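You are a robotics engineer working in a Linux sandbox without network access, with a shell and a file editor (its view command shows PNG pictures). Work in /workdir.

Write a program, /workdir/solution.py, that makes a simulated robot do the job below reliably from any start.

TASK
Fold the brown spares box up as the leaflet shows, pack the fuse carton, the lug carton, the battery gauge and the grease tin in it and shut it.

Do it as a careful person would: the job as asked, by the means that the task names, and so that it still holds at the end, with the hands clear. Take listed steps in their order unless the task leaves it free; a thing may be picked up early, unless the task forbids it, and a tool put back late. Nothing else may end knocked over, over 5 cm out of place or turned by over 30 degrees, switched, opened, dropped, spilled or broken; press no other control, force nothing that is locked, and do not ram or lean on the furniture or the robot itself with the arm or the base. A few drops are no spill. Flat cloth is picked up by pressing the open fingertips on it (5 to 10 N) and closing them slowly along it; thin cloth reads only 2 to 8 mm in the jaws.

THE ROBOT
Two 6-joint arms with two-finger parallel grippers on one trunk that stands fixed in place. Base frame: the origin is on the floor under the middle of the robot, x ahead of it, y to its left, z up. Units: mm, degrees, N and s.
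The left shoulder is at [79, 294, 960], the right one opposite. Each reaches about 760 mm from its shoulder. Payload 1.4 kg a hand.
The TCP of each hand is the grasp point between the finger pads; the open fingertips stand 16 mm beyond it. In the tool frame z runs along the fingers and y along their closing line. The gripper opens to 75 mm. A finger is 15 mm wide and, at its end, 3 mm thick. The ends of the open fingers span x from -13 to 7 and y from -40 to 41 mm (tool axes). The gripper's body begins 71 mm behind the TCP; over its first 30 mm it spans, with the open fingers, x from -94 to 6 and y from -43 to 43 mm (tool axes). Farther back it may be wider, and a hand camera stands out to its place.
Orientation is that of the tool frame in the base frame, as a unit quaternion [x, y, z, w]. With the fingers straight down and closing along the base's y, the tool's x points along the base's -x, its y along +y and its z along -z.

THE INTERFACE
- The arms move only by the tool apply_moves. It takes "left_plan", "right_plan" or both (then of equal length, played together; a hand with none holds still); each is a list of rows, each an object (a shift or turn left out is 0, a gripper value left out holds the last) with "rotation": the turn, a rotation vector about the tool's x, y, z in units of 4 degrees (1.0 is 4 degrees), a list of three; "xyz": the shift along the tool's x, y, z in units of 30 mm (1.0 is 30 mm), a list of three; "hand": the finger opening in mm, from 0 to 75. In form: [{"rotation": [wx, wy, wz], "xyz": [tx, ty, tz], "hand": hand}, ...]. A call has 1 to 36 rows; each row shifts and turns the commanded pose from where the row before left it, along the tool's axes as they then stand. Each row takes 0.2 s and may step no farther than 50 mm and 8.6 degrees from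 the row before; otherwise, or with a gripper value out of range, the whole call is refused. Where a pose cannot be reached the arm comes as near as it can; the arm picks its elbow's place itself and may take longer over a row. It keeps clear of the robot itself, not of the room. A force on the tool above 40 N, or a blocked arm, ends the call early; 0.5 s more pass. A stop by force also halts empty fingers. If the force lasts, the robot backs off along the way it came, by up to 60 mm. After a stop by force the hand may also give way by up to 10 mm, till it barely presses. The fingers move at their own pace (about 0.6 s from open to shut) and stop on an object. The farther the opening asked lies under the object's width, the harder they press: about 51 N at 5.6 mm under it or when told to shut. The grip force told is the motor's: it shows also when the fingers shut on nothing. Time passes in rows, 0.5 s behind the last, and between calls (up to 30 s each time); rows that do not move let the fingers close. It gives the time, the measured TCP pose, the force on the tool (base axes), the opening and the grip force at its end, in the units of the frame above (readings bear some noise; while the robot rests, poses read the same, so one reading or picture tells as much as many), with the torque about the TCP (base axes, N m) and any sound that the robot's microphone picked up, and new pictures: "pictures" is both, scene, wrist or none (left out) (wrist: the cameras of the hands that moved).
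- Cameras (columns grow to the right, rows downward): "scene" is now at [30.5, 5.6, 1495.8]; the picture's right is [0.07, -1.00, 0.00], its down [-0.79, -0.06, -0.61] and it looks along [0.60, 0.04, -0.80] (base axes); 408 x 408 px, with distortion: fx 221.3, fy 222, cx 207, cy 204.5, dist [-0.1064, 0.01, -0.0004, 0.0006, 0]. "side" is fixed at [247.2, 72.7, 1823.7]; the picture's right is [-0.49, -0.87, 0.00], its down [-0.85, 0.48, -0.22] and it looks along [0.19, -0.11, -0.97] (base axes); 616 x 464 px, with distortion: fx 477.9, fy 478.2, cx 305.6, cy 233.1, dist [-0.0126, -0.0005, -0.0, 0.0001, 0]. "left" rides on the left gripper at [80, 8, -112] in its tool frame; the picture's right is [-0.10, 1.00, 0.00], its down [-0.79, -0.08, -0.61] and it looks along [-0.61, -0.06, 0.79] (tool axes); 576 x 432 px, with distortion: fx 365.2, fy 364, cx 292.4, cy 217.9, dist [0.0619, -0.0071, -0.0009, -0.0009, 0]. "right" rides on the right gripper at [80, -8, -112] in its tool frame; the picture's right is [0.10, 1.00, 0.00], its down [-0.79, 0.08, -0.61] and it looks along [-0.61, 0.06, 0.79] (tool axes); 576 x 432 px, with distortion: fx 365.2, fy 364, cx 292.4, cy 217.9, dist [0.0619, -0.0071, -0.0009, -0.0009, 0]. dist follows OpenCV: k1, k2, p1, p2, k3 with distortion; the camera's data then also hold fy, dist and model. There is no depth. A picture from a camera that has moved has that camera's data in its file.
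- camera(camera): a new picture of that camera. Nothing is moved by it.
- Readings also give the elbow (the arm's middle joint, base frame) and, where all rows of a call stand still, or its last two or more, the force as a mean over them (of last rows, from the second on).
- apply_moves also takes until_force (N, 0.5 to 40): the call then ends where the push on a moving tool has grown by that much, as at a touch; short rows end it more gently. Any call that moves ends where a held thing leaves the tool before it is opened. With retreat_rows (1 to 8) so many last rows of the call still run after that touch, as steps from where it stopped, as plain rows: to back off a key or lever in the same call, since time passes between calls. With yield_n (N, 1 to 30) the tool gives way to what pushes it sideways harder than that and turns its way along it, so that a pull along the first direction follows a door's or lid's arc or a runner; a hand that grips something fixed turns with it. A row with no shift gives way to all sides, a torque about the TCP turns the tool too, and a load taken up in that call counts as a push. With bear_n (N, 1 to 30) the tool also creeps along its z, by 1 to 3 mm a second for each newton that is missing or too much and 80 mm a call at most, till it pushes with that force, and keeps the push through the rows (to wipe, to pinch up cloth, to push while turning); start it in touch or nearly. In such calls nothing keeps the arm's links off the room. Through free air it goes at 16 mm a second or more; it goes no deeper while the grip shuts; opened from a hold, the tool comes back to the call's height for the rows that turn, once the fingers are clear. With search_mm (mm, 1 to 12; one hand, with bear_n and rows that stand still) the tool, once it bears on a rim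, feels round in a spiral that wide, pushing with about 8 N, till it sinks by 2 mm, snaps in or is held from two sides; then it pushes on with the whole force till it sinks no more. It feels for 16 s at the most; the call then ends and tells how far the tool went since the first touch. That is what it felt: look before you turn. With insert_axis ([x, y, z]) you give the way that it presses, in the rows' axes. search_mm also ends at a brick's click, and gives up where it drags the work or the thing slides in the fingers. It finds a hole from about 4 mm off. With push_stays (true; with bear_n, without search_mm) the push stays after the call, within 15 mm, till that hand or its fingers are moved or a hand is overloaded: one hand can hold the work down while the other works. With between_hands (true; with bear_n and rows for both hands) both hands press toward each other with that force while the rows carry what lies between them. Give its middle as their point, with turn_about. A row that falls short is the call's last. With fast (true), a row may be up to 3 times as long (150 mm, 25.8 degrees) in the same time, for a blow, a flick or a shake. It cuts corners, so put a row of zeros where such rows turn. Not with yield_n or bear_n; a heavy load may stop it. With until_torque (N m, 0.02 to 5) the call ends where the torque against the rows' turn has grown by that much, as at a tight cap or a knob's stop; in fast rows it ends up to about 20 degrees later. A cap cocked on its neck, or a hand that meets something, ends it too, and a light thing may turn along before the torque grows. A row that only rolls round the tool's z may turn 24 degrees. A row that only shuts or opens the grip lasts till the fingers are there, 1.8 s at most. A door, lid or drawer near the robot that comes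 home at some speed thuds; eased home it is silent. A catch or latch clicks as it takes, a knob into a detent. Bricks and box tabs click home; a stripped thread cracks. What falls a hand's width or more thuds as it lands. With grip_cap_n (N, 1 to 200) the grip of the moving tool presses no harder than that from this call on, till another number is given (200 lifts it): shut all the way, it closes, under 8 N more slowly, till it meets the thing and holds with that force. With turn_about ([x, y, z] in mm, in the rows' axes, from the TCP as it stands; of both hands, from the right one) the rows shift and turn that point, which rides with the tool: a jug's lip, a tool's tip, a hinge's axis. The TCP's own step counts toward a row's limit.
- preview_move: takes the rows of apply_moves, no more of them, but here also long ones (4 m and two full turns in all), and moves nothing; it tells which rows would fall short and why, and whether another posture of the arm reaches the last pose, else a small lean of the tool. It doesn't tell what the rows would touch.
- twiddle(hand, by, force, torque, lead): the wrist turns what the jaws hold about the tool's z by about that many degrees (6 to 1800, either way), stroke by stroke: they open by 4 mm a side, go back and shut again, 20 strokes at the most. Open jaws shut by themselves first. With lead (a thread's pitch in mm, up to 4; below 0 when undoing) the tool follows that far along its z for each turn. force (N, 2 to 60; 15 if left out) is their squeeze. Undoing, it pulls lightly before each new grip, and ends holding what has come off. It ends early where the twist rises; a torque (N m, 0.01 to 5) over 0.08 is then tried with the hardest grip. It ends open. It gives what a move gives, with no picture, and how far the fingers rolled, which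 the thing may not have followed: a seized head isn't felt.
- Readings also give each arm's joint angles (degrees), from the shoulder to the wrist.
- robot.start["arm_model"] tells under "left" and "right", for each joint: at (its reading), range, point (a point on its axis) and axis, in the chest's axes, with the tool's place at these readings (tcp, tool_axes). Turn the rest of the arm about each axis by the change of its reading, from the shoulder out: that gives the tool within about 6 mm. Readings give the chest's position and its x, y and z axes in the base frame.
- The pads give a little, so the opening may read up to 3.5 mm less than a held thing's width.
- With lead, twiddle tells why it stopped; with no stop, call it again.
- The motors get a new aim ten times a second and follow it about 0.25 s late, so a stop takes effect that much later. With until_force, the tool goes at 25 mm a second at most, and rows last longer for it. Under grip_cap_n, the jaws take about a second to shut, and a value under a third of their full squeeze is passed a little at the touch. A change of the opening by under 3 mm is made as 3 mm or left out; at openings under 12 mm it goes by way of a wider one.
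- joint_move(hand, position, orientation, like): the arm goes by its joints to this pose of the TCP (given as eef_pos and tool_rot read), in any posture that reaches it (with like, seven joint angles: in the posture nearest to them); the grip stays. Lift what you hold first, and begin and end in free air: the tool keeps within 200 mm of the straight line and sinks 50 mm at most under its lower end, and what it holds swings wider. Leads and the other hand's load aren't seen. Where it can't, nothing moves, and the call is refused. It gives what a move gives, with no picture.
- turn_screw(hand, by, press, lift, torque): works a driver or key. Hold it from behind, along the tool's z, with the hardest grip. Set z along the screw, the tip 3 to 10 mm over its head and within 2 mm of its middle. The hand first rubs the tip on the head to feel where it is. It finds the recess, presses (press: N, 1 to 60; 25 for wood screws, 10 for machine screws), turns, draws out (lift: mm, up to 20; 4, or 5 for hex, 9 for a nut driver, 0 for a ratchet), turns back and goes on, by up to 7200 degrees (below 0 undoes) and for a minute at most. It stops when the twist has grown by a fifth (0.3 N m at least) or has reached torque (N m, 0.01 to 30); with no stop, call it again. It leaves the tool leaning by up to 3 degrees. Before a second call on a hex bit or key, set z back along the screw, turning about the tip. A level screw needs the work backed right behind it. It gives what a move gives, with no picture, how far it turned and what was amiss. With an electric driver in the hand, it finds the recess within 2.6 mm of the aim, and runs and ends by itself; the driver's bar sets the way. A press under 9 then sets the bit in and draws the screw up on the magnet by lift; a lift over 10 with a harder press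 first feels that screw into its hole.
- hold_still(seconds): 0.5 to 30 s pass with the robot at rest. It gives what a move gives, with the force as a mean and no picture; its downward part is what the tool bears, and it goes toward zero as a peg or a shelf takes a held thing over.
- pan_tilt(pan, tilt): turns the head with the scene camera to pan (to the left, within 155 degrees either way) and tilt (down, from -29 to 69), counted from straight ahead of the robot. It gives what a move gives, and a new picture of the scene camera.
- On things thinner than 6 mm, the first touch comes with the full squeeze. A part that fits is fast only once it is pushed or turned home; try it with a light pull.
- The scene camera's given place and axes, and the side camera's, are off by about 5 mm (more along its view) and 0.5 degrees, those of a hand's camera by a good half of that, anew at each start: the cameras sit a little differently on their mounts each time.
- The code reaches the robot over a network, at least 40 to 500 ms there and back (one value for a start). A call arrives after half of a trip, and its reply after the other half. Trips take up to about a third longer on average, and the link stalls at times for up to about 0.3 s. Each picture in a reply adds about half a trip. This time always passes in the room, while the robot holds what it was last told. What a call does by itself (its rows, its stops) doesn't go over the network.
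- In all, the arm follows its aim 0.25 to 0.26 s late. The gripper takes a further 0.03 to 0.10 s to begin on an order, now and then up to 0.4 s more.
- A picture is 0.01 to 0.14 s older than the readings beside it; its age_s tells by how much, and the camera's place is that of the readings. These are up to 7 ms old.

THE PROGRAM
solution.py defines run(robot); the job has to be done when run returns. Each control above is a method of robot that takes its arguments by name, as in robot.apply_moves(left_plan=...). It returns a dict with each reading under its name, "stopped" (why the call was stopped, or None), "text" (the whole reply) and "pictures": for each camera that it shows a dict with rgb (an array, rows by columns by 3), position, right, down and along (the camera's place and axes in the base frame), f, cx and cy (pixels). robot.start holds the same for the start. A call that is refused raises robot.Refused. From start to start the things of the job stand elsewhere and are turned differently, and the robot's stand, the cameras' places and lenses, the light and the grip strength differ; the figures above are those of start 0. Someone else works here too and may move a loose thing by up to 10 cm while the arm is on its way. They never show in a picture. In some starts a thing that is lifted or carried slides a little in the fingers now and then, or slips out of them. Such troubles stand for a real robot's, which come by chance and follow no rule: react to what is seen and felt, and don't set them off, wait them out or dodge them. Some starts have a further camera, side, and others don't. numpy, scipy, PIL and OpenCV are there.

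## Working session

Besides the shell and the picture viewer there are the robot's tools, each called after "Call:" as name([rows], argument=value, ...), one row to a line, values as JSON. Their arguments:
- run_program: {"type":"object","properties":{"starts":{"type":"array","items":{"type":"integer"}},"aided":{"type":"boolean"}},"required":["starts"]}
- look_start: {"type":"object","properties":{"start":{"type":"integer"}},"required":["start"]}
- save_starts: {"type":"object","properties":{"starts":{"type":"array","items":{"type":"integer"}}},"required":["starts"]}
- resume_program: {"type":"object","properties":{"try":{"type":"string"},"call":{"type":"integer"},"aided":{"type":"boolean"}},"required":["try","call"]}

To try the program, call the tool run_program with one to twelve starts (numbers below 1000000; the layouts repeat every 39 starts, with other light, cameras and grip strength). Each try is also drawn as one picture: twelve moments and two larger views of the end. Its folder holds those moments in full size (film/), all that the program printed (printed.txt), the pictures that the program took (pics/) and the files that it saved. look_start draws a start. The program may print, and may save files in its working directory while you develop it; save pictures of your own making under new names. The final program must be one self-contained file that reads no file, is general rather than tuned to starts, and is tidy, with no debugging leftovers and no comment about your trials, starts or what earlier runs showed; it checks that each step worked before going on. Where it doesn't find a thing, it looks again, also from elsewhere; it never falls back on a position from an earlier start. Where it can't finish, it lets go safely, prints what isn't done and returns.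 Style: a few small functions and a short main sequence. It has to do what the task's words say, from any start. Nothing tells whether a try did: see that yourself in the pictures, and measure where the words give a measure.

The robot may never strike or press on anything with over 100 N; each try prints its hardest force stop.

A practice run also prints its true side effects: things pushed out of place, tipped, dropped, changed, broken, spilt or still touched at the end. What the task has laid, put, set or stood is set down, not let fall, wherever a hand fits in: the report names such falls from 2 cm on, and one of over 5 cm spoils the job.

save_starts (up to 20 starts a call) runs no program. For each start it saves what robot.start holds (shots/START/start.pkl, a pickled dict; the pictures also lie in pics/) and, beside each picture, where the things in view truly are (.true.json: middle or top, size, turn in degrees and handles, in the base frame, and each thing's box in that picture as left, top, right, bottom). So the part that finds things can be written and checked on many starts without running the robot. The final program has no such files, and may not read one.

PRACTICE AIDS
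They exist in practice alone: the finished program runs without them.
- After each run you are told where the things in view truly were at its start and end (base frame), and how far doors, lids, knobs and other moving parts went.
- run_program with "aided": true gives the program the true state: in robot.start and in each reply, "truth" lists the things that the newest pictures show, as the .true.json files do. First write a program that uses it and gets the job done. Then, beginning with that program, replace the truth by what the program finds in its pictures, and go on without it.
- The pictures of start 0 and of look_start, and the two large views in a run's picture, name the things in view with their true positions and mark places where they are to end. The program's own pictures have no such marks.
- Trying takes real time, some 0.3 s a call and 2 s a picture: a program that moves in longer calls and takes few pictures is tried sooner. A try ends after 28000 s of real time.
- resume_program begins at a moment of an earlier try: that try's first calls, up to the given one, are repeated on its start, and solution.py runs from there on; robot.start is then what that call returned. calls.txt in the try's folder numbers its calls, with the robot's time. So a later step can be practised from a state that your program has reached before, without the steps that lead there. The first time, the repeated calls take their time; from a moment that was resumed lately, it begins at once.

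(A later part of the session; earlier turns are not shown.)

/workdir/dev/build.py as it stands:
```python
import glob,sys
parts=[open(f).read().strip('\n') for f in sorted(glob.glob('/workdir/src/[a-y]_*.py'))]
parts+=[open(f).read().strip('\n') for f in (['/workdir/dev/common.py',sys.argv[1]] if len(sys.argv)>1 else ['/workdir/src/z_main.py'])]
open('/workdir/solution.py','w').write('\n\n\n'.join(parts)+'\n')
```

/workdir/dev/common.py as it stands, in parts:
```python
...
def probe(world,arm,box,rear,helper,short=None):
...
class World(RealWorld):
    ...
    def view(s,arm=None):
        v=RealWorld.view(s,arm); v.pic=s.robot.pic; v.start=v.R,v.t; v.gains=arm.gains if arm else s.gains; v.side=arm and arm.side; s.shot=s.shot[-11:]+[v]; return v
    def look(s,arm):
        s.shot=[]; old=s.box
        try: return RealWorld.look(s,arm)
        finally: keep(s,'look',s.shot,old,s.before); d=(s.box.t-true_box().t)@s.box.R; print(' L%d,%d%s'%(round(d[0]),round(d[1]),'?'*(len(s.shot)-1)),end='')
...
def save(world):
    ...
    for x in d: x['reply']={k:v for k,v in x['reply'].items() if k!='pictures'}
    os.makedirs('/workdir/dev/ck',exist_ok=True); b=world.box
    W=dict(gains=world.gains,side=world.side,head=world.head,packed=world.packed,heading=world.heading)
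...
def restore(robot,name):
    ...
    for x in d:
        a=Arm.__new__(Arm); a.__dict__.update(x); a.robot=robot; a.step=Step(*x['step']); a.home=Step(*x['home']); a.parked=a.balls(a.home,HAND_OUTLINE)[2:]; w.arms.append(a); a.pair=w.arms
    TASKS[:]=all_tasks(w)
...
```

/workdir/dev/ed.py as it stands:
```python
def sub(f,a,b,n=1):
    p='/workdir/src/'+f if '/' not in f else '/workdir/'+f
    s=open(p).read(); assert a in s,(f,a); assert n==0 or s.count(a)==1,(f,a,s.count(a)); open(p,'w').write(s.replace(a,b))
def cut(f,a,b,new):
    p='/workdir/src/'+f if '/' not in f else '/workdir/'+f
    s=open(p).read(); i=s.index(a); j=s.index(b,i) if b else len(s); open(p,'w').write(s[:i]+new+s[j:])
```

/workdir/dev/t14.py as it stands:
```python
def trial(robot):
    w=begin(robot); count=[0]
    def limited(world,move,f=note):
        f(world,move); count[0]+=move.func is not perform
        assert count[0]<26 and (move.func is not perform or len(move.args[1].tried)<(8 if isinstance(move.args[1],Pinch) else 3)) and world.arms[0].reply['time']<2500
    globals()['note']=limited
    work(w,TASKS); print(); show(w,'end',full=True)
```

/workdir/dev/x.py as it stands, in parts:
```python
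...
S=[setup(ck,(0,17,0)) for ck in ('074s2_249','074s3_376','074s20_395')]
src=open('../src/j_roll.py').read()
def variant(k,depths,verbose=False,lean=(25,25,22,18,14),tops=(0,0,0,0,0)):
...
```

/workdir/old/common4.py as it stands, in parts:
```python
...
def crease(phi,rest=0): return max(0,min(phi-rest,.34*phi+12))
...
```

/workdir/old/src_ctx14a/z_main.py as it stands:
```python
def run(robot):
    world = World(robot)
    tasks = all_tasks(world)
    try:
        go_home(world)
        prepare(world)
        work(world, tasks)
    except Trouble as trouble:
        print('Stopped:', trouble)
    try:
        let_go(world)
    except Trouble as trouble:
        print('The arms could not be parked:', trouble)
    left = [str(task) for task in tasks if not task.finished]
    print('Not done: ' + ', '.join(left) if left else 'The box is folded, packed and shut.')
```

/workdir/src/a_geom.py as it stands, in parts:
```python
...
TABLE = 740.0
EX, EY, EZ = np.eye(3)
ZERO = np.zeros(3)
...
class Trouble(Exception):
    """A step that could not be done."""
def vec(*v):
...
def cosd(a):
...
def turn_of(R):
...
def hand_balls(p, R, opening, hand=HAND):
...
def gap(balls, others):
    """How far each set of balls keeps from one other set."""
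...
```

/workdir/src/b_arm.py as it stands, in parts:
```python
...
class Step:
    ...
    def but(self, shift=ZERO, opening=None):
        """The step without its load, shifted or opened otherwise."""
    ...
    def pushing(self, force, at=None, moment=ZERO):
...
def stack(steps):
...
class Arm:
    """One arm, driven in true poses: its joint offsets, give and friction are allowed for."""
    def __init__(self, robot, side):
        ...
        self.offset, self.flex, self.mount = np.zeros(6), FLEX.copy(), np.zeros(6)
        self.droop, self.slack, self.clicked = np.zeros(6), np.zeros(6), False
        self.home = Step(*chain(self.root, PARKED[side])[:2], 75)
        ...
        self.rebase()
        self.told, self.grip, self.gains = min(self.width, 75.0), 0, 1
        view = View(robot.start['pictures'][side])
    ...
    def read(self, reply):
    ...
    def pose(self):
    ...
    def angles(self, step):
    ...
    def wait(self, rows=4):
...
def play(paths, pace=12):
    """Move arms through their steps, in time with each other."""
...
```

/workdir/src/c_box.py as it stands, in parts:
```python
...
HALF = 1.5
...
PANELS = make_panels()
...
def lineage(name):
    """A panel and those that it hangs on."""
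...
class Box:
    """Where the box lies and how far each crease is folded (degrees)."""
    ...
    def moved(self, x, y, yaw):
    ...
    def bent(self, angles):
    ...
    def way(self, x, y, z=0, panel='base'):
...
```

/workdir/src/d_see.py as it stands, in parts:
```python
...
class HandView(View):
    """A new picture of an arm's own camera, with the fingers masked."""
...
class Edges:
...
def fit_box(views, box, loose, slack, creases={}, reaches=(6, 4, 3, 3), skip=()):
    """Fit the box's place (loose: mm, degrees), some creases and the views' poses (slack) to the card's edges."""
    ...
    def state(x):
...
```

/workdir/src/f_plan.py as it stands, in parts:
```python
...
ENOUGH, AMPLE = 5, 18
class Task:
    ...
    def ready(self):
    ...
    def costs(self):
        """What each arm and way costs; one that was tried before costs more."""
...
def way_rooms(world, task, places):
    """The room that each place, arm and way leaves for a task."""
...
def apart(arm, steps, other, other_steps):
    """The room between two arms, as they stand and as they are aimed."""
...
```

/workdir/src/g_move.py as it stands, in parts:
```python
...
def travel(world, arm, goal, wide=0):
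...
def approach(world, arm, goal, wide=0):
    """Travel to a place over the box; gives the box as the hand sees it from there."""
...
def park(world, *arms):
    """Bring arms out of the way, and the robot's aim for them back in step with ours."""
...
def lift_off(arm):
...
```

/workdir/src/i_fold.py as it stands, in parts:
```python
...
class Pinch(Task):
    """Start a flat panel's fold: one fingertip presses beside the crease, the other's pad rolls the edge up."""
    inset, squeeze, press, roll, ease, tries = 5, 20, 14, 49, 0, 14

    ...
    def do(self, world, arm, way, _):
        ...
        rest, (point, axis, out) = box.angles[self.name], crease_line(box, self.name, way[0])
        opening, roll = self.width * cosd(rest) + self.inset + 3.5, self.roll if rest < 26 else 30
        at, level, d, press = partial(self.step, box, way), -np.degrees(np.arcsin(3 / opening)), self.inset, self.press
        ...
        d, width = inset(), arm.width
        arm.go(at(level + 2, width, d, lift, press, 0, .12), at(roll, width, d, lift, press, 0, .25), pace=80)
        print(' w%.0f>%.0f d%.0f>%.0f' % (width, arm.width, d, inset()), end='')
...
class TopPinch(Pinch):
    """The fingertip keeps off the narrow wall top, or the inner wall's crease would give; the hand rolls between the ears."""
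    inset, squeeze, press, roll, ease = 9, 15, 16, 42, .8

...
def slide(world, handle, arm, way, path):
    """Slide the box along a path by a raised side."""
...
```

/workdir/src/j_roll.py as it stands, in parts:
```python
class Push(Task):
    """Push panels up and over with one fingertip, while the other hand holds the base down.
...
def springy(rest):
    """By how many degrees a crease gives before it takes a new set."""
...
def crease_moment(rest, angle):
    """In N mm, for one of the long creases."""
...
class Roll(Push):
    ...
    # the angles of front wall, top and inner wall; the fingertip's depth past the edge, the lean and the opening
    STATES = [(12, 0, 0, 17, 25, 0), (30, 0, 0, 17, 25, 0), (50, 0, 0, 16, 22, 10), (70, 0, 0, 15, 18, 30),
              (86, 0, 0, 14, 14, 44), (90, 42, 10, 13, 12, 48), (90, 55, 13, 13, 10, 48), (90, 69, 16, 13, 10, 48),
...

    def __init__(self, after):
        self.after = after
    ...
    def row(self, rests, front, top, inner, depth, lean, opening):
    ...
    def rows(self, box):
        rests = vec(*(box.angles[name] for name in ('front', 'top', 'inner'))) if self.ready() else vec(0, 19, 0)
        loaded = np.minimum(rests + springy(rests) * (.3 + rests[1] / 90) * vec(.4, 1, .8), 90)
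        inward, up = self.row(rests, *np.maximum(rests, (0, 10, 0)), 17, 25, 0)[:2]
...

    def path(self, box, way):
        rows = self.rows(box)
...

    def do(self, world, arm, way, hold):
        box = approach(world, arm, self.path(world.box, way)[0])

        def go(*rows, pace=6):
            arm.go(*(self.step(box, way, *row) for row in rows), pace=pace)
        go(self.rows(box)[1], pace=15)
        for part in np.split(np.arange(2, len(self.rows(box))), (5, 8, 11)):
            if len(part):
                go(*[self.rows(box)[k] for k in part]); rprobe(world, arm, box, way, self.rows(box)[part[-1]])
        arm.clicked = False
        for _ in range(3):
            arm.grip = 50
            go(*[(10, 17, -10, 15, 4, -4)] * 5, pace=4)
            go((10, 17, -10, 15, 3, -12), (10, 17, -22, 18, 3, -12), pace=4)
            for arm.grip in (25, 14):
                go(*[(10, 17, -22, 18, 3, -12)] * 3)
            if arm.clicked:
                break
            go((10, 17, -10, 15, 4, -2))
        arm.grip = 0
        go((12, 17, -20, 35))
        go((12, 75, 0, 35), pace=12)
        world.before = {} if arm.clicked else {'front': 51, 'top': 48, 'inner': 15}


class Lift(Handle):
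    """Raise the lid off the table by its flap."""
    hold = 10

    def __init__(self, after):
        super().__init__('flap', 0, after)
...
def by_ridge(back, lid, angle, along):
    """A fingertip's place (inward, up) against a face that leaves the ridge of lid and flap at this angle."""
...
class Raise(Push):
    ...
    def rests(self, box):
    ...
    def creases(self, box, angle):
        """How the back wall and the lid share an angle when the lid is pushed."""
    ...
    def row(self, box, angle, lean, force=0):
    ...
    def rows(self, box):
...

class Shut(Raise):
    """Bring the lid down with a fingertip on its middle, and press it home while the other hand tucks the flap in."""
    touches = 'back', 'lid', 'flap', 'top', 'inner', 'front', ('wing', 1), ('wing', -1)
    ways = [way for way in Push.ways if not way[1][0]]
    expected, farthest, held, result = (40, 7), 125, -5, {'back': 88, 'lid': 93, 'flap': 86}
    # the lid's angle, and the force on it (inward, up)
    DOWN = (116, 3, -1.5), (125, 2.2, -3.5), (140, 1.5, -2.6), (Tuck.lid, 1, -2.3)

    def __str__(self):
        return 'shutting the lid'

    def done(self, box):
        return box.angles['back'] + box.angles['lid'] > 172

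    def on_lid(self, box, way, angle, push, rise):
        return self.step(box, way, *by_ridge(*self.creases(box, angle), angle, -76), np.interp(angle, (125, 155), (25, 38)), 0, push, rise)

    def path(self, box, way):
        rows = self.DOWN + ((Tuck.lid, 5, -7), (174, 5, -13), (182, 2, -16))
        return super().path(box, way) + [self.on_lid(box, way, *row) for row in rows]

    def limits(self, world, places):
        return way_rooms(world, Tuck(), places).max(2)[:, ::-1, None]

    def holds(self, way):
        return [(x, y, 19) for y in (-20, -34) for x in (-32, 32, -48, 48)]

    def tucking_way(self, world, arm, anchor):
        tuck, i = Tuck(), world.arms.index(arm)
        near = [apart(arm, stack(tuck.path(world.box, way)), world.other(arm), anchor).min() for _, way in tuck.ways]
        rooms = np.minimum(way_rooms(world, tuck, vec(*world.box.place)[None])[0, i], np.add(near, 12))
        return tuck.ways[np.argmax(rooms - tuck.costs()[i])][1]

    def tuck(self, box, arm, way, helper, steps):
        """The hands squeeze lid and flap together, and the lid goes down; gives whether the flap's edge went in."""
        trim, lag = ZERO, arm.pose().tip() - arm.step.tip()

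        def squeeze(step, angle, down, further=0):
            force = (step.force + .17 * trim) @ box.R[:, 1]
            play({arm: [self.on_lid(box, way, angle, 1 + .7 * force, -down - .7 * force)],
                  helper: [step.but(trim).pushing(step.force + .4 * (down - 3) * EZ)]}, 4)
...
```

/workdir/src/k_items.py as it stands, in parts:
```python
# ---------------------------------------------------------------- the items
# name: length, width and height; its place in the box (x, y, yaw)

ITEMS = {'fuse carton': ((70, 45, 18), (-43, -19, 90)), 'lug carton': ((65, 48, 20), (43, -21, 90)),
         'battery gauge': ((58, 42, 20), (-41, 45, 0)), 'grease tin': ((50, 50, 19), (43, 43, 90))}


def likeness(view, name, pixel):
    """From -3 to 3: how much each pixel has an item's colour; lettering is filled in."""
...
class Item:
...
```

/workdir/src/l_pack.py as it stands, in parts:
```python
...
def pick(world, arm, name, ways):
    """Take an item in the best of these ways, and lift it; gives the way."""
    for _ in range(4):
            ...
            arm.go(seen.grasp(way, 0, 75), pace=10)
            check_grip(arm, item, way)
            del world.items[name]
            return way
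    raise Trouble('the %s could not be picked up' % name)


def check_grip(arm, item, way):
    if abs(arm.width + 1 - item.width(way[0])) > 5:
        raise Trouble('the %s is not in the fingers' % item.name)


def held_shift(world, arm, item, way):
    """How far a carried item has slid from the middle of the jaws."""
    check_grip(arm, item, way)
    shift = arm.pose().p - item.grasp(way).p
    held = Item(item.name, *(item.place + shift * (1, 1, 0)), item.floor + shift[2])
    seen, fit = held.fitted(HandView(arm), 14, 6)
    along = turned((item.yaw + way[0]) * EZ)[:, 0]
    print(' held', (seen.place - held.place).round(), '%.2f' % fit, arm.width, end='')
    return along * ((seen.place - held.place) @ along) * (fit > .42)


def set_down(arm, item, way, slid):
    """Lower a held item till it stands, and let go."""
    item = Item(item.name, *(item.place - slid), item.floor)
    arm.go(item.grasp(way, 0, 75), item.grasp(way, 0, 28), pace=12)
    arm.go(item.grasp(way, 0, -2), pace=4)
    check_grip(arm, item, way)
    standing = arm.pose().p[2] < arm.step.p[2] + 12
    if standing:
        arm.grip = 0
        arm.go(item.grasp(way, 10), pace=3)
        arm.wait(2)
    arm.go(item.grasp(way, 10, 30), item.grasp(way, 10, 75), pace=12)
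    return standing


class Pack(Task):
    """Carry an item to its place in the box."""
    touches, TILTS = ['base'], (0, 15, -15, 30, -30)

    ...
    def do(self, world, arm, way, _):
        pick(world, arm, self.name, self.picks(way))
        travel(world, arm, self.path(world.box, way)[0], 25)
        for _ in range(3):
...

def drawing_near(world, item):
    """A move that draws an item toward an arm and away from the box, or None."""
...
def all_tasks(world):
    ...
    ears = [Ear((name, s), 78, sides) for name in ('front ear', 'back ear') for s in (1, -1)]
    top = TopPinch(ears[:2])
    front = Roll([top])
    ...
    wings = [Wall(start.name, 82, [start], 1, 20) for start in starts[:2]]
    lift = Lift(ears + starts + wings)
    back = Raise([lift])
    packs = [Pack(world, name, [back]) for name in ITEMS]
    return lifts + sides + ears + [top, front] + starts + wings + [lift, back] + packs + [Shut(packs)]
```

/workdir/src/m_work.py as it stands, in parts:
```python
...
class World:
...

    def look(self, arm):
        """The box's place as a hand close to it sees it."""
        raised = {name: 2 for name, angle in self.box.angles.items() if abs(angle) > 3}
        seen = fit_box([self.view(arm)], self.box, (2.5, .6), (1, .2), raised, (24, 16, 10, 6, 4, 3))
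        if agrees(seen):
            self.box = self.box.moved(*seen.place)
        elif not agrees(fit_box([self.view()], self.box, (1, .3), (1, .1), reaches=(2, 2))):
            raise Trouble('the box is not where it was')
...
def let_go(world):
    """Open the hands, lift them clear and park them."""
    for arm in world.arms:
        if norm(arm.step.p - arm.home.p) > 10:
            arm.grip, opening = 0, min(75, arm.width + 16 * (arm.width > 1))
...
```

```bash
cd /workdir/dev && cp -r ../src /tmp/src_076 && cat > /tmp/e1.py <<'EOF'
import sys; sys.path.insert(0,'/workdir/dev')
from ed import *
# order
sub('l_pack.py',"top = TopPinch(ears[:2])","top = TopPinch(ears)")
sub('l_pack.py',"lift = Lift(ears + starts + wings)","lift = Lift(starts + wings)")
# pinch creep
sub('b_arm.py',"self.told, self.grip, self.gains = min(self.width, 75.0), 0, 1","self.told, self.grip, self.gains, self.creep = min(self.width, 75.0), 0, 1, 0")
sub('i_fold.py',"inset, squeeze, press, roll, ease, tries = 5, 20, 14, 49, 0, 14","inset, squeeze, press, roll, ease, learning, tries = 5, 20, 14, 49, 0, .8, 14")
sub('i_fold.py',"inset, squeeze, press, roll, ease = 9, 15, 16, 42, .8","inset, squeeze, press, roll, ease, learning = 9, 15, 16, 42, .8, 0")
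cut('i_fold.py',"        opening, roll = self.width * cosd(rest) + self.inset + 3.5","        arm.go(at(level + 2, width",'''        first, span = self.inset + self.learning * arm.creep * (rest < 26), self.width * cosd(rest)
        opening, roll = span + first + 3.5, self.roll if rest < 26 else 30
        at, level, d, press = partial(self.step, box, way), -np.degrees(np.arcsin(3 / opening)), first, self.press

        def inset():
            return np.clip((point - arm.pose().tip(-way[1])) @ out, -5, 20)
        arm.go(at(level, opening, d, 30), at(level, opening, d, 8), pace=15)
        d += first - inset()
        arm.go(at(level, opening, d, 5), at(level, opening, d), at(level, opening, d, 0, press / 2, press / 2 - 1), pace=4)
        level += turn_of(arm.pose().R @ arm.step.R.T) @ axis
        d, lift = inset(), (arm.pose().tip(-way[1]) - arm.step.tip(-way[1]))[2]
        arm.go(at(level, opening, d, lift, press - 1, 3), pace=4)
        arm.grip = self.squeeze
        arm.go(*[at(level, span - 1.5 + d, d, lift, press - 1, 3)] * 3, pace=3)
        d, width = inset(), arm.width
        if self.learning and rest < 10:
            arm.creep = np.clip(arm.creep + np.clip(span - 1.5 - width, -4, 6), -4, 12)
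''')
# roll
cut('j_roll.py',"    STATES = [(12, 0, 0, 17, 25, 0)","    def __init__",'''    RISE = (12, 0, 0, 18, 25, 0), (30, 0, 0, 19, 25, 0), (50, 0, 0, 19, 22, 10), (70, 0, 0, 18, 18, 30), (86, 0, 0, 17, 14, 44)
    OVER = ((90, 42, 10, 14, 12, 48), (90, 55, 13, 14, 10, 48), (90, 69, 16, 14, 10, 48),
            (89, 84, 18, 13, 8, 48), (88, 90, 31, 12, 4, 44), (88, 90, 48, 11, -2, 44))

''')
cut('j_roll.py',"        loaded = np.minimum(rests + springy(rests)","    def path(self, box, way):",'''        loaded = np.minimum(rests + springy(rests) * (.43 + rests[1] / 90) * vec(.4, 1, .8), 90)
        inward, up = self.row(rests, *np.maximum(rests, (0, 10, 0)), 18, 25, 0)[:2]
        states = [state for state in self.RISE if state[0] > rests[0]] + list(self.OVER)
        return [(inward - 20, up + 45, 25), (inward - 20, up + 6, 25), (inward - 18, up, 25), (inward, up, 25, 0, .7)] + [
            self.row(rests, *np.maximum(state[:3], loaded), *state[3:]) for state in states]

''')
cut('j_roll.py',"""    def do(self, world, arm, way, hold):
        box = approach(world, arm, self.path(world.box, way)[0])

        def go(""","class Lift(",'''    def do(self, world, arm, way, hold):
        box = approach(world, arm, self.path(world.box, way)[0])
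        rows, world.before = self.rows(box), {'front': 51, 'top': 48, 'inner': 8}

        def go(*rows, pace=6):
            """Gives how much too high the fingertip ends."""
            arm.go(*(self.step(box, way, *row) for row in rows), pace=pace)
            print(' <%.0f>' % (arm.pose().tip(-way[1]) - arm.step.tip(-way[1]))[2], end='')
            return (arm.pose().tip(-way[1]) - arm.step.tip(-way[1]))[2]
        go(rows[1], pace=15)
        if go(*rows[2:-5]) < -13 or go(*rows[-5:]) > 12:
            world.box = box.bent({'front': 48, 'top': 20, 'inner': 2})
            raise Trouble('the inner wall did not go over the ears')
        arm.clicked = False
        for _ in range(3):
            arm.grip = 50
            go(*[(10, 17, -10, 15, 4, -4)] * 5, pace=4)
            go((10, 17, -10, 15, 3, -12), (10, 17, -22, 18, 3, -12), pace=4)
            for arm.grip in (25, 14):
                go(*[(10, 17, -22, 18, 3, -12)] * 3)
            if arm.clicked:
                world.before = {}
                break
            go((10, 17, -10, 15, 4, -2))
        arm.grip = 0
        go((12, 17, -20, 35))
        go((12, 75, 0, 35), pace=12)


''')
# shut
cut('j_roll.py',"class Shut(Raise):",None,'''class Shut(Raise):
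    """Bring the lid down with a fingertip on its middle, and press it home while the other hand tucks the flap in."""
    touches = 'back', 'lid', 'flap', 'top', 'inner', 'front', ('wing', 1), ('wing', -1)
    ways = [way for way in Push.ways if not way[1][0]]
    expected, farthest, held, result, jammed = (40, 7), 125, -5, {'back': 88, 'lid': 93, 'flap': 86}, False
    # the lid's angle, and the force on it (inward, up) that bends its crease from RADIUS off
    DOWN, RADIUS = {116: (3, -1.5), 125: (2.2, -3.5), 140: (1.5, -2.6), Tuck.lid: (1, -2.3)}, 67

    def __str__(self):
        return 'shutting the lid'

    def done(self, box):
        return box.angles['back'] + box.angles['lid'] > 170 and not self.jammed

    def on_lid(self, box, way, angle, push, rise, radius=RADIUS):
        tip = by_ridge(*self.creases(box, angle), angle, radius - 143)
        return self.step(box, way, *tip, np.interp(angle, (125, 155), (25, 38)), 0, push, rise)

    def lowered(self, box, way, angle, radius=RADIUS):
        load = crease_moment(self.rests(box)[1], self.creases(box, angle)[1]) / 240 * self.RADIUS / radius
        return self.on_lid(box, way, angle, *(load * np.interp(angle, list(self.DOWN), f) for f in zip(*self.DOWN.values())), radius)

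    def path(self, box, way):
        return super().path(box, way) + [self.lowered(box, way, angle) for angle in self.DOWN] + [
            self.on_lid(box, way, *row) for row in ((Tuck.lid, 5, -7), (174, 5, -13), (182, 2, -16))]

    def limits(self, world, places):
        return way_rooms(world, Tuck(), places).max(2)[:, ::-1, None]

    def holds(self, way):
        return [(x, y, 19) for y in (-24, -36) for x in (-32, 32, -46, 46)]

    def tucking_way(self, world, arm, anchor):
        tuck, i = Tuck(), world.arms.index(arm)
        near = [apart(arm, stack(tuck.path(world.box, way)), world.other(arm), anchor).min() for _, way in tuck.ways]
        rooms = np.minimum(way_rooms(world, tuck, vec(*world.box.place)[None])[0, i], np.add(near, 12))
        return tuck.ways[np.argmax(rooms - tuck.costs()[i])][1]

    def felt(self, box, arm):
        """The lid's angle by the fingertip on it, and how far that is from the lid's crease."""
        back = self.creases(box, Tuck.lid)[0]
        _, y, z = (arm.pose().tip() - box.bent({'back': back}).at(0, 124.6, HALF, 'back')) @ box.R
        return 180 - np.degrees(np.arctan2(z, -y)), np.clip(np.hypot(y, z), 45, 80)

    def lower(self, world, box, arm, way):
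        """Bring the lid to the angle for tucking; the other hand's camera follows the box, which may slide."""
        aims, angle = [140, Tuck.lid], 0
        for k in range(6):
            world.box = box.bent(dict(zip(('back', 'lid'), self.creases(box, self.felt(box, arm)[0] if k else 125))))
            box = box.moved(*world.look(world.other(arm), ['back']).place)
            angle, radius = self.felt(box, arm)
            probe(world, arm, box, way[1], world.other(arm), vec(angle, radius))
            if k > 1 and abs(angle - Tuck.lid) < 5:
                break
            aims.append(np.clip(aims[-1] + (Tuck.lid - angle) * (k > 1), 146, 166))
            arm.go(self.lowered(box, way, aims[k] if k < 2 else aims[-1], radius), pace=6)
        return box, radius

    def tuck(self, box, arm, way, radius, helper, steps):
        """The hands squeeze lid and flap together, and the lid goes down; gives whether the flap's edge went in."""
        trim, start, lag = ZERO, arm.step, arm.pose().tip() - arm.step.tip()

        def squeeze(step, lid, down, further=0):
            force = (step.force + .17 * trim) @ box.R[:, 1]
            play({arm: [lid.but().pushing(box.way(0, -1 - .7 * force, -min(17, down * self.RADIUS / radius + .7 * force)))],
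                  helper: [step.but(trim).pushing(step.force + .4 * min(6, down - 3) * EZ)]}, 4)
            slid, high = ((arm.pose().tip() - arm.step.tip() - lag) @ box.R)[1:]
            short = (step.tip() - helper.pose().tip()) @ box.R + (further + slid - np.clip(slid, -2, 3)) * EY
            probe(WORLD, arm, box, way[1], helper, np.r_[short, slid, high, force])
            return short, high
        helper.go(*steps[1:3], pace=8)
        for step in steps[3:]:
            trim = trim - (trim @ box.R[:, 1]) * box.R[:, 1] / 2
            for _ in range(6):
                short, _ = squeeze(step, start, 2.3)
                enough = short[1] < (2 if step is steps[-1] else 7)
                trim = trim + box.way(0, np.clip(short[1], -5, 7 * (not enough)), np.clip(short[2], -5, 5))
                if enough:
                    break
        for k in range(7):
            short, high = squeeze(step, self.on_lid(box, way, 174, 0, 0, radius), 9 + k * .7, k)
            if high < 6 * radius / self.RADIUS:
                play({arm: [self.on_lid(box, way, 174, 2, -10, radius)], helper: [helper.step.but(box.way(0, -8, 4))]}, 5)
                return True
            trim = trim + box.way(0, np.clip(short[1] + 1.2, 0, 6))
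        play({arm: [start], helper: [step]}, 4)
        helper.go(*steps[-2:0:-1], pace=8)
        return False

    def do(self, world, arm, way, hold):
        globals()['WORLD'] = world
        box, helper = self.push(world, arm, way), world.other(arm)
        arm.go(*(self.lowered(box, way, angle) for angle in (116, 125)), pace=6)
        helper.go(helper.step.but(), pace=4)
        helper.go(helper.step.back(55))
        world.box = self.swept(box)
        helper_way = self.tucking_way(world, helper, self.path(box, way)[-3])
        travel(world, helper, Tuck().path(box, helper_way)[0])
        for _ in range(2):
            box, radius = self.lower(world, box, arm, way)
            steps = Tuck().path(box, helper_way)
            inside = self.tuck(box, arm, way, radius, helper, steps)
            helper.go(steps[0])
            if inside:
                break
        else:
            park(world, helper)
            arm.go(*(self.lowered(box, way, angle, radius).but() for angle in (140, 125, 116)), pace=8)
            world.box = box.bent({'back': 50, 'lid': 35})
            raise Trouble('the flap did not go in')
        arm.go(*[self.on_lid(box, way, 182, 2, -16, radius)] * 4, pace=4)
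        probe(world, arm, box, way[1], helper, vec(*self.felt(box, arm)))
        if self.felt(box, arm)[0] < 174:
            self.jammed, self.tries = True, 0
        park(world, helper)
        lift_off(arm)
''')
sub('m_work.py','''    def look(self, arm):
        """The box's place as a hand close to it sees it."""
        raised = {name: 2 for name, angle in self.box.angles.items() if abs(angle) > 3}
        seen = fit_box([self.view(arm)], self.box, (2.5, .6), (1, .2), raised, (24, 16, 10, 6, 4, 3))''','''    def look(self, arm, skip=()):
        """The box's place as a hand close to it sees it; some panels may be left out."""
        raised = {name: 2 for name, angle in self.box.angles.items() if abs(angle) > 3}
        seen = fit_box([self.view(arm)], self.box, (2.5, .6), (1, .2), raised, (24, 16, 10, 6, 4, 3), skip)''')
sub('m_work.py',"(1, .3), (1, .1), reaches=(2, 2))):","(1, .3), (1, .1), reaches=(2, 2), skip=skip)):")
sub('dev/common.py',"def look(s,arm):","def look(s,arm,skip=()):")
sub('dev/common.py',"RealWorld.look(s,arm)","RealWorld.look(s,arm,skip)")
sub('dev/common.py',"a=Arm.__new__(Arm); a.__dict__.update(x);","a=Arm.__new__(Arm); a.creep=0; a.taken=None; a.__dict__.update(x);")
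EOF
python3 /tmp/e1.py; cat M.py | head -30
```

```text
exec(open('/workdir/dev/L.py').read())
def unpack(x,table=None):
    pic=dict(x['pic']); pic['rgb']=cv2.imdecode(pic['rgb'],1); v=View(pic,x['gains']); v.R,v.t=x['R'],x['t']; v.raw=pic['rgb']; v.gains=x['gains']; v.side=x['side']
    m=np.unpackbits(x['hidden'])[:v.brown.size].reshape(v.brown.shape)>0; v.brown[m]=np.nan
    if not x['side']: v.rgb[m]=np.nan
    if table: v.table_edge=table.edge
    return v
def load(f,views=True):
    d=pickle.load(open(f,'rb')); T=Table.__new__(Table); T.__dict__.update(d['table']); d['T']=T
    if views: d['V']=[unpack(x,T) for x in d['views']]
    d['file']=f; d['tb']=Box(*d['true'][0],d['true'][1]); d['pb']=Box(*d['prior'][0],d['prior'][1]); return d
def surveys(pat): return [f for f in files(pat) if pickle.load(open(f,'rb'))['kind']=='survey']
def pict(v,box=None,k=1,crop=None):
    img=np.clip(v.raw*v.gains*1.3,0,255).astype(np.uint8); img[np.isnan(v.brown)]//=2; img=cv2.resize(img,None,fx=k,fy=k,interpolation=cv2.INTER_CUBIC)
    for b,c in zip(box or (),((0,255,0),(255,0,0))): draw(img,v,b,c,k)
    if crop:
        uv=v.pixels(box[0].corners())*k; c=((uv.min(0)+uv.max(0))/2).astype(int); u0=np.clip(c[0]-crop[0]//2,0,max(0,img.shape[1]-crop[0])); v0=np.clip(c[1]-crop[1]//2,0,max(0,img.shape[0]-crop[1])); img=img[v0:v0+crop[1],u0:u0+crop[0]]
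    return img
SH={'inner':'iw','top':'wt','front':'fw',('front ear',1):'rfe',('front ear',-1):'lfe',('back ear',1):'rbe',('back ear',-1):'lbe',('side',1):'rs',('side',-1):'ls','back':'bw','lid':'lid','flap':'flap',('wing',1):'rw',('wing',-1):'lw','base':'base'}
```

```bash
cd /workdir/dev && cat > /tmp/e2.py <<'EOF'
import sys; sys.path.insert(0,'/workdir/dev')
from ed import *
cut('j_roll.py',"        aims, angle = [140, Tuck.lid], 0","    def tuck(self","""        aim = self.felt(box, arm)[0]
        for _ in range(6):
            world.box = box.bent(dict(zip(('back', 'lid'), self.creases(box, self.felt(box, arm)[0]))))
            box = box.moved(*world.look(world.other(arm), ['back']).place)
            angle, radius = self.felt(box, arm)
            probe(world, arm, box, way[1], world.other(arm), vec(angle, radius))
            if abs(angle - Tuck.lid) < 4:
                break
            aim = min(aim + min(15, Tuck.lid - angle), 166)
            arm.go(self.lowered(box, way, aim, radius), pace=6)
        return box, radius

""")
EOF
python3 /tmp/e2.py; cat > v20.py <<'EOF'
exec(open('/workdir/dev/M.py').read())
import glob
np.set_printoptions(suppress=True,precision=1)
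for f in sorted(glob.glob('/workdir/runs/07[3-6]_start*/look_*.pkl')):
    d=pickle.load(open(f,'rb'))
    if d['kind']!='look' or 'shutting' not in d['doing'] or d['prior'][1]['back']<80: continue
    d=load(f); out=[]
    for skip in ((),['back'],['lid']):
        for start in (d['pb'],d['pb'].moved(*(d['tb'].t+d['tb'].way(0,14))[:2],d['pb'].yaw)):
            raised={n:2 for n,a in start.angles.items() if abs(a)>3}
            b=fit_box([copy(d['V'][0])],start,(2.5,.6),(1,.2),raised,(24,16,10,6,4,3),skip)
            out.append('%s s%d w%d'%(((b.t-d['tb'].t)@b.R)[:2].round(),b.support,b.wrong))
    print(f[14:],'%.0f'%d['tb'].angles['lid'],((d['pb'].t-d['tb'].t)@b.R)[:2].round(),' | '.join(out))
EOF
OMP_NUM_THREADS=1 python3 v20.py
```

```text
073_start12/look_0705.pkl 69 [-2.  0.] [-1. -1.] s67 w1 | [-1.  2.] s67 w1 | [-1. -2.] s29 w0 | [-0.  2.] s30 w0 | [-1. -2.] s29 w0 | [-0.  2.] s30 w0
074_start6/look_0721.pkl 59 [ 2. -1.] [ 3. -0.] s64 w0 | [-0.  4.] s70 w0 | [ 2. -1.] s25 w0 | [0. 3.] s26 w0 | [ 2. -1.] s25 w0 | [0. 3.] s26 w0
076_start0/look_0829.pkl 46 [-0. 14.] [-0.  4.] s43 w28 | [-1.  4.] s44 w28 | [-0.  4.] s25 w0 | [-0.  4.] s25 w0 | [-0.  4.] s25 w0 | [-0.  4.] s25 w0
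076_start0/look_0880.pkl 59 [ 5. 31.] [ 5. 31.] s0 w57 | [-0.  3.] s26 w56 | [ 5. 31.] s0 w21 | [-0.  3.] s25 w0 | [ 5. 31.] s0 w21 | [-0.  3.] s25 w0
076_start0/look_0917.pkl 60 [ 8. 40.] [ 8. 40.] s0 w57 | [-0.  3.] s27 w62 | [ 8. 40.] s0 w9 | [-0. 14.] s0 w22 | [ 8. 40.] s0 w9 | [-0. 14.] s0 w22
076_start12/look_0748.pkl 58 [-2. -0.] [-2. -1.] s47 w26 | [-0.  2.] s58 w8 | [-2. -2.] s31 w0 | [-0.  2.] s31 w0 | [-2. -2.] s31 w0 | [-0.  2.] s31 w0
076_start16/look_0748.pkl 64 [ 4. -3.] [ 1. -2.] s71 w1 | [-0.  2.] s70 w1 | [ 4. -2.] s24 w0 | [-0.  2.] s24 w0 | [ 4. -2.] s24 w0 | [-0.  2.] s24 w0
076_start2/look_0667.pkl 61 [1. 4.] [0. 0.] s43 w13 | [-1.  5.] s45 w0 | [1. 3.] s1 w0 | [0. 5.] s0 w0 | [1. 3.] s1 w0 | [0. 5.] s0 w0
076_start25/look_0726.pkl 61 [0. 2.] [ 1. -1.] s69 w1 | [-0.  2.] s68 w1 | [ 0. -1.] s29 w0 | [-0.  2.] s29 w0 | [ 0. -1.] s29 w0 | [-0.  2.] s29 w0
076_start8/look_0691.pkl 13 [-1. 45.] [-1. 46.] s0 w56 | [-0. 11.] s20 w52 | [-1. 45.] s0 w14 | [-0. 15.] s0 w22 | [-1. 45.] s0 w14 | [-0. 15.] s0 w22
076_start8/look_0716.pkl 57 [0. 5.] [1. 3.] s67 w0 | [1. 5.] s67 w0 | [0. 2.] s22 w0 | [0. 4.] s22 w0 | [0. 2.] s22 w0 | [0. 4.] s22 w0
```

```bash
cd /workdir/dev && cat > /tmp/e3.py <<'EOF'
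import sys; sys.path.insert(0,'/workdir/dev')
from ed import *
sub('m_work.py','''    def look(self, arm, skip=()):
        """The box's place as a hand close to it sees it; some panels may be left out."""''','''    def look(self, arm):
        """The box's place as a hand close to it sees it."""''')
sub('m_work.py',"(24, 16, 10, 6, 4, 3), skip)","(24, 16, 10, 6, 4, 3))")
sub('m_work.py',"reaches=(2, 2), skip=skip)):","reaches=(2, 2))):")
sub('dev/common.py',"def look(s,arm,skip=()):","def look(s,arm):")
sub('dev/common.py',"RealWorld.look(s,arm,skip)","RealWorld.look(s,arm)")
sub('j_roll.py',"world.look(world.other(arm), ['back'])","world.look(world.other(arm))")
cut('k_items.py',"# name: length","def likeness",'''# name: length, width and height; its place in the box (x, y, yaw)

ITEMS = {'fuse carton': ((70, 45, 18), (-38, 33, 90)), 'lug carton': ((65, 48, 20), (38, 35, 90)),
         'battery gauge': ((58, 42, 20), (-35, -29, 0)), 'grease tin': ((50, 50, 19), (37, -27, 90))}


''')
sub('b_arm.py',"self.droop, self.slack, self.clicked = np.zeros(6), np.zeros(6), False","self.droop, self.slack, self.clicked, self.taken = np.zeros(6), np.zeros(6), False, None")
cut('l_pack.py',"            check_grip(arm, item, way)\n            del world.items","def drawing_near",'''            check_grip(arm, item, way)
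            arm.taken = world.items.pop(name), way
            return
    raise Trouble('the %s could not be picked up' % name)


def check_grip(arm, item, way):
    if abs(arm.width + 1 - item.width(way[0])) > 5:
        raise Trouble('the %s is not in the fingers' % item.name)


def lowers(arm, item, way, up):
    """Whether a held item comes down freely to this height over a place."""
    arm.go(item.grasp(way, 0, up), pace=6)
    check_grip(arm, item, way)
    print(' v%.0f' % (arm.pose().p[2] - arm.step.p[2]), end='')
    return arm.pose().p[2] < arm.step.p[2] + 8


def set_down(arm, item, way):
    """Lower a held item till it stands, and let go."""
    arm.go(item.grasp(way, 0, 4), pace=8)
    lowers(arm, item, way, -3)
    arm.grip, arm.taken = 0, None
    arm.go(item.grasp(way, 10), pace=3)
    arm.wait(2)
    arm.go(item.grasp(way, 10, 30), item.grasp(way, 10, 75), pace=12)


def put_down(world, arm, item, way):
    check_grip(arm, item, way)
    travel(world, arm, item.grasp(way, 0, 75), 25)
    set_down(arm, item, way)


class Pack(Task):
    """Lower an item into the box where there is most room, and slide it back to its place."""
    touches, TILTS = ['base'], (0, 15, -15, 30, -30)

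    def __init__(self, world, name, after):
        self.world, self.name, self.after = world, name, after
        self.item = self.berth(Box(0, 0, 0))
        self.ways = [(.2 * abs(tilt), (turn - self.item.yaw, tilt)) for turn in (90, 270) for tilt in self.TILTS]

    def __str__(self):
        return 'packing the ' + self.name

    def done(self, box):
        return self.name in self.world.packed

    def berth(self, box, short=0):
        x, y, yaw = ITEMS[self.name][1]
        return Item(self.name, *box.at(x, y - short)[:2], box.yaw + yaw, TABLE + 2 * HALF)

    def path(self, box, way):
        return [self.berth(box, short).grasp(way, 10, up) for short, up in ((8, 75), (8, 30), (0, 0))]

    def picks(self, way):
        return [(turn, way[1]) for turn in self.item.turns(self.item.width(way[0]))]

    def limits(self, world, places):
        box, body = world.box.moved(0, 0, 0), [name for name in PANELS if 'back' not in lineage(name)]
        by_lid = [box.gap(hand_balls(*self.path(box, way)[-1].parts[:3]), body) - 5 for _, way in self.ways]
        picking = [grasp_rooms(world, world.items[self.name], self.picks(way)).max(1) for _, way in self.ways]
        return np.minimum(np.transpose(picking), 2 * np.array(by_lid) if self.ready() else 30)

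    def awkward(self, item, need=AMPLE):
        return grasp_rooms(self.world, item, self.picks(self.ways[0][1])).max() < need

    def holds_already(self, item):
        """Whether the item lies in the box: at its place, or where no hand can get at it."""
        box = self.world.box
        place = ((vec(item.x, item.y, 0) - box.t) @ box.R)[:2]
        near = (abs(place - self.item.place[:2] - (0, 3)) < 12).all()
        return (abs(place) < (85, 62)).all() and (near or self.awkward(item, ENOUGH))

    def enter(self, arm, box, way):
        """Find a way down between the front wall and what is packed; gives the item's place at the bottom."""
        short = 22 if self.item.y > 0 else 8
        for _ in range(4):
            place = self.berth(box, short)
            arm.go(place.grasp(way, 0, 60), pace=12)
            if not lowers(arm, place, way, 30):
                short -= 7
            elif not lowers(arm, place, way, 4):
                short += 7
            else:
                return self.berth(box, short - 8 if self.item.y < 0 else 0)
            arm.go(place.grasp(way, 0, 60), pace=12)
        raise Trouble('the %s does not go into the box' % self.name)

    def do(self, world, arm, way, _):
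        pick(world, arm, self.name, self.picks(way))
        travel(world, arm, self.path(world.box, way)[0].but(opening=arm.width), 25)
        place = self.enter(arm, world.look(arm), way)
        set_down(arm, place, way)
        arm.go(place.grasp(way, 40, 75))
        seen, fit = place.fitted(HandView(arm), 20, 20)
        print(' packed', ((seen.place - place.place) @ world.box.R).round(), '%.2f' % fit, end='')
        if fit > .42 and self.holds_already(seen):
            world.packed.add(self.name)
        elif fit > .42:
            world.items[self.name] = seen


def set_aside(world, arm, ways, there, way):
    pick(world, arm, there.name, ways)
    put_down(world, arm, there, way)
    park(world, arm)


''')
sub('l_pack.py','"""Take an item in the best of these ways, and lift it; gives the way."""','"""Take an item in the best of these ways, and lift it."""')
sub('l_pack.py',"    packs = [Pack(world, name, [back]) for name in ITEMS]\n","""    packs = [Pack(world, name, [back]) for name in list(ITEMS)[:2]]
    packs += [Pack(world, name, [behind]) for name, behind in zip(list(ITEMS)[2:], packs)]
""")
sub('m_work.py','''    """Open the hands, lift them clear and park them."""
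    for arm in world.arms:
''','''    """Put back what is carried, open the hands, lift them clear and park them."""
    for arm in world.arms:
        if arm.taken:
            with suppress(Trouble):
                put_down(world, arm, *arm.taken)
            arm.taken = None
''')
EOF
python3 /tmp/e3.py; grep -n "def unfinished" -A8 ../src/m_work.py
```

```text
143:def unfinished(world, tasks):
144-    """The tasks that are neither seen to be done nor overtaken by a later one that is."""
145-    for task in reversed(tasks):
146-        task.finished = task.done(world.box) or any(later.finished for later in tasks if task in later.after)
147-    return [task for task in tasks if not task.finished]
148-
149-
150-def work(world, tasks):
151-    """Look, do the next thing that is due, and look again; what goes wrong is tried anew."""
```

```bash
cd /workdir/dev && cat > /tmp/e4.py <<'EOF'
import sys; sys.path.insert(0,'/workdir/dev')
from ed import *
sub('l_pack.py',"self.path(world.box, way)[0].but(opening=arm.width), 25)","self.path(world.box, way)[0], 25)")
sub('l_pack.py',"body) - 5 for","body) - 8 for")
sub('l_pack.py',"2 * np.array(by_lid) if self.ready() else 30)","2 * np.array(by_lid))")
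EOF
python3 /tmp/e4.py; cat mock.py; cat off.py; cat S.py; export OMP_NUM_THREADS=1; (python3 o1.py 0 2 4 6 8 > /tmp/o1a.txt 2>&1 &) ; python3 o1.py 1 3 5 7 9; sleep 20; cat /tmp/o1a.txt
```

```text
# smoke test: an ideal robot, no physics
import sys
src=open('o1.py').read().split("if __name__")[0]; exec(src)
class Mock:
    class Refused(Exception): pass
    def __init__(s,st):
        s.start={**st,'text':''}; s.n=0; s.t=0; s.P={k:(vec(*st[k+'_eef_pos']),Rotation.from_quat(st[k+'_tool_rot']).as_matrix()) for k in ROOTS}; s.w={k:75. for k in ROOTS}; s.thick=3
    def reply(s):
        s.n+=1; o=dict(stopped=None,text='click',time=s.t)
        for k,(p,R) in s.P.items(): o[k+'_eef_pos']=p; o[k+'_tool_rot']=Rotation.from_matrix(R).as_quat(); o[k+'_gripper_width']=max(s.w[k],s.thick)
        return o
    def apply_moves(s,**kw):
        for k in ROOTS:
            for r in kw.get(k+'_plan',[]):
                p,R=s.P[k]; k3=1+2*kw['fast']; assert norm(vec(*r['xyz']))*30<=50*k3 and norm(vec(*r.get('rotation',ZERO)))*4<=8.6*k3; s.P[k]=p+R@vec(*r['xyz'])*30,R@turned(4*vec(*r.get('rotation',ZERO))); s.w[k]=r.get('hand',s.w[k]); assert 0<=s.w[k]<=75
        s.t+=.2*max(len(kw.get(k+'_plan',[])) for k in ROOTS)+.7; return s.reply()
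    def hold_still(s,seconds): s.t+=seconds; return s.reply()
    def joint_move(s,hand,position,orientation): return s.reply()
    def camera(s,camera): return dict(pictures={camera:s.start['pictures'][camera]})
def smoke(st):
    w0=make(st); w=World(Mock(u.start(st))); w.table,w.box,w.items=w0.table,w0.box,w0.items; w.gains=1; go_home(w)
    w.look=lambda arm:w.box; w.look_at=lambda arm,item:item
    globals()['check_grip']=lambda *a:None; globals()['probe']=lambda *a:None; globals()['held_shift']=lambda *a:ZERO
    tasks=all_tasks(w)
    for it in range(60):
        P=unfinished(w,tasks)
        if not P: break
        free(w); m=next(filter(None,moves(w,P)),None); f,a=m.func,m.args
        try: m()
        except Trouble as e: print(describe(w,m),e); let_go(w)
        if f is perform and isinstance(a[1],Pack): w.packed.add(a[1].name)
        if f is perform and isinstance(a[1],Pinch): w.box=w.box.bent({a[1].name:a[1].goal+3})
        if f is set_aside: w.items[a[3].name]=a[3]
        if f is tow:
            if a[2].tip()[2]>TABLE+10: i=min(w.items.values(),key=lambda i:norm(i.place[:2]-a[2].tip()[:2])); w.items[i.name]=Item(i.name,*(i.place+a[3]))
            else: w.box=w.box.moved(*(vec(*w.box.place)+a[3]))
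    print(st,'left',len(P),'t',round(w.robot.t),'calls',w.robot.n)
for st in sys.argv[1:]: smoke(int(st))
exec(open('/workdir/dev/o1.py').read().split("if __name__")[0])
import glob
def offline(ck,survey=None):
    w=restore(Rb({}),ck)
    for a in w.arms: a.step=a.home
    if survey:
        d=pickle.load(open(survey,'rb')); w.box=Box(*d['found'][0],d['found'][1])
    free(w); return w
def last_survey(run): return [f for f in sorted(glob.glob('/workdir/runs/%s/look_*.pkl'%run)) if pickle.load(open(f,'rb'))['kind']=='survey'][-1]
import glob as _g,sys,pickle
for _f in sorted(_g.glob('/workdir/src/[a-y]_*.py')): exec(compile(open(_f).read(),_f,'exec'))
np.set_printoptions(suppress=True,linewidth=200,precision=1)
1 e198 76s nd6 P.PW.WE.ee(gre 480,-448).ETRPPPW.WL.UKKKKS
3 e198 70s nd7 P.PW.W.ee(bat 544,-448)(gre 544,416).EETRP.PPW..WLUKKKKS
5 e230 110s nd7 PW.P.WeE..eETRPPW.P.WLU.KKKKS
7 e226 104s nd8 PPW(bat 416,-448).We.E.e.ET.RPPPW.W.LUKK.KKS
9 e274 66s nd7 (bat 416,-448)(gre 416,-352)TPW.PWE..ee.ETRPW.PW.PLUKKKKS
0 e274 63s nd6 TPW.PWE.ee.ETRPPW.PW.LUKKKKS
2 e266 73s nd6 (bat 416,-448)TPW.PWE.ee.ETRPPW.PW.LUKKKKS
4 e314 64s nd7 (lug 544,448)(bat 416,-448)TPW.PWE.eE..ETRPPW.PW.LUKKKKS
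6 e194 112s nd6 PW(gre 416,-448).PWe.EE(fus 448,448).eTRPPPW..WL.UKKK(bat 416,-448)KS
8 e238 95s nd5 (bat 416,-448)TPPWWE.ee.E.TRPPW.PWLUKKKKS
```

```bash
cd /workdir/dev && export OMP_NUM_THREADS=1; sed -i "s/globals()\['held_shift'\]=lambda \*a:ZERO/globals()['rprobe']=lambda *a:None/" mock.py; python3 mock.py 0 2>&1 | tail -8 | cut -c1-900; cd .. ; python3 dev/build.py dev/t14.py
```

```text
 <-7> <-18>DO rolling the front wall over r [-25  -1 -15] [-25.  45.   3.] the inner wall did not go over the ears
 <-8> <-20>DO rolling the front wall over r [  0  -1 -15] [-25.  45.   3.] the inner wall did not go over the ears
 <-7> <-18>DO rolling the front wall over r [-25  -1   0] [-25.  45.   3.] the inner wall did not go over the ears
 <-7> <-20>DO rolling the front wall over r [ 0 -1  0] [-25.  45.   3.] the inner wall did not go over the ears
 <-7> <-18>DO rolling the front wall over r [-25  -1 -15] [-25.  45.   3.] the inner wall did not go over the ears
 <-8> <-20>DO rolling the front wall over r [  0  -1 -15] [-25.  45.   3.] the inner wall did not go over the ears
 <-7> <-18>DO rolling the front wall over r [-25  -1   0] [-25.  45.   3.] the inner wall did not go over the ears
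0 left 13 t 2242 calls 811
```

```bash
cd /workdir/dev && export OMP_NUM_THREADS=1; sed -i "s/^    tasks=all_tasks(w)$/    tasks=all_tasks(w); Arm.pose=lambda s:s.step.but()/" mock.py; python3 mock.py 0 2>&1 | tail -8 | cut -c1-900
```

```text
 w3>3 d5>5 w3>3 d5>5 w3>3 d9>9 <0> <0> <0> <0> <0> <0> <0> <0> <0> w3>3 d10>10 w3>3 d15>15 w3>3 d15>15 v0 v0 v0 packed [-26. -25.  11.] 0.13 v0 v0 v0 packed [ 30.  22. -21.] -0.03 v0 v0 v0 packed [-30. -27. -29.] 0.30 v0 v0 v0 packed [-29. -13.   0.] 0.300 left 0 t 1147 calls 355
```

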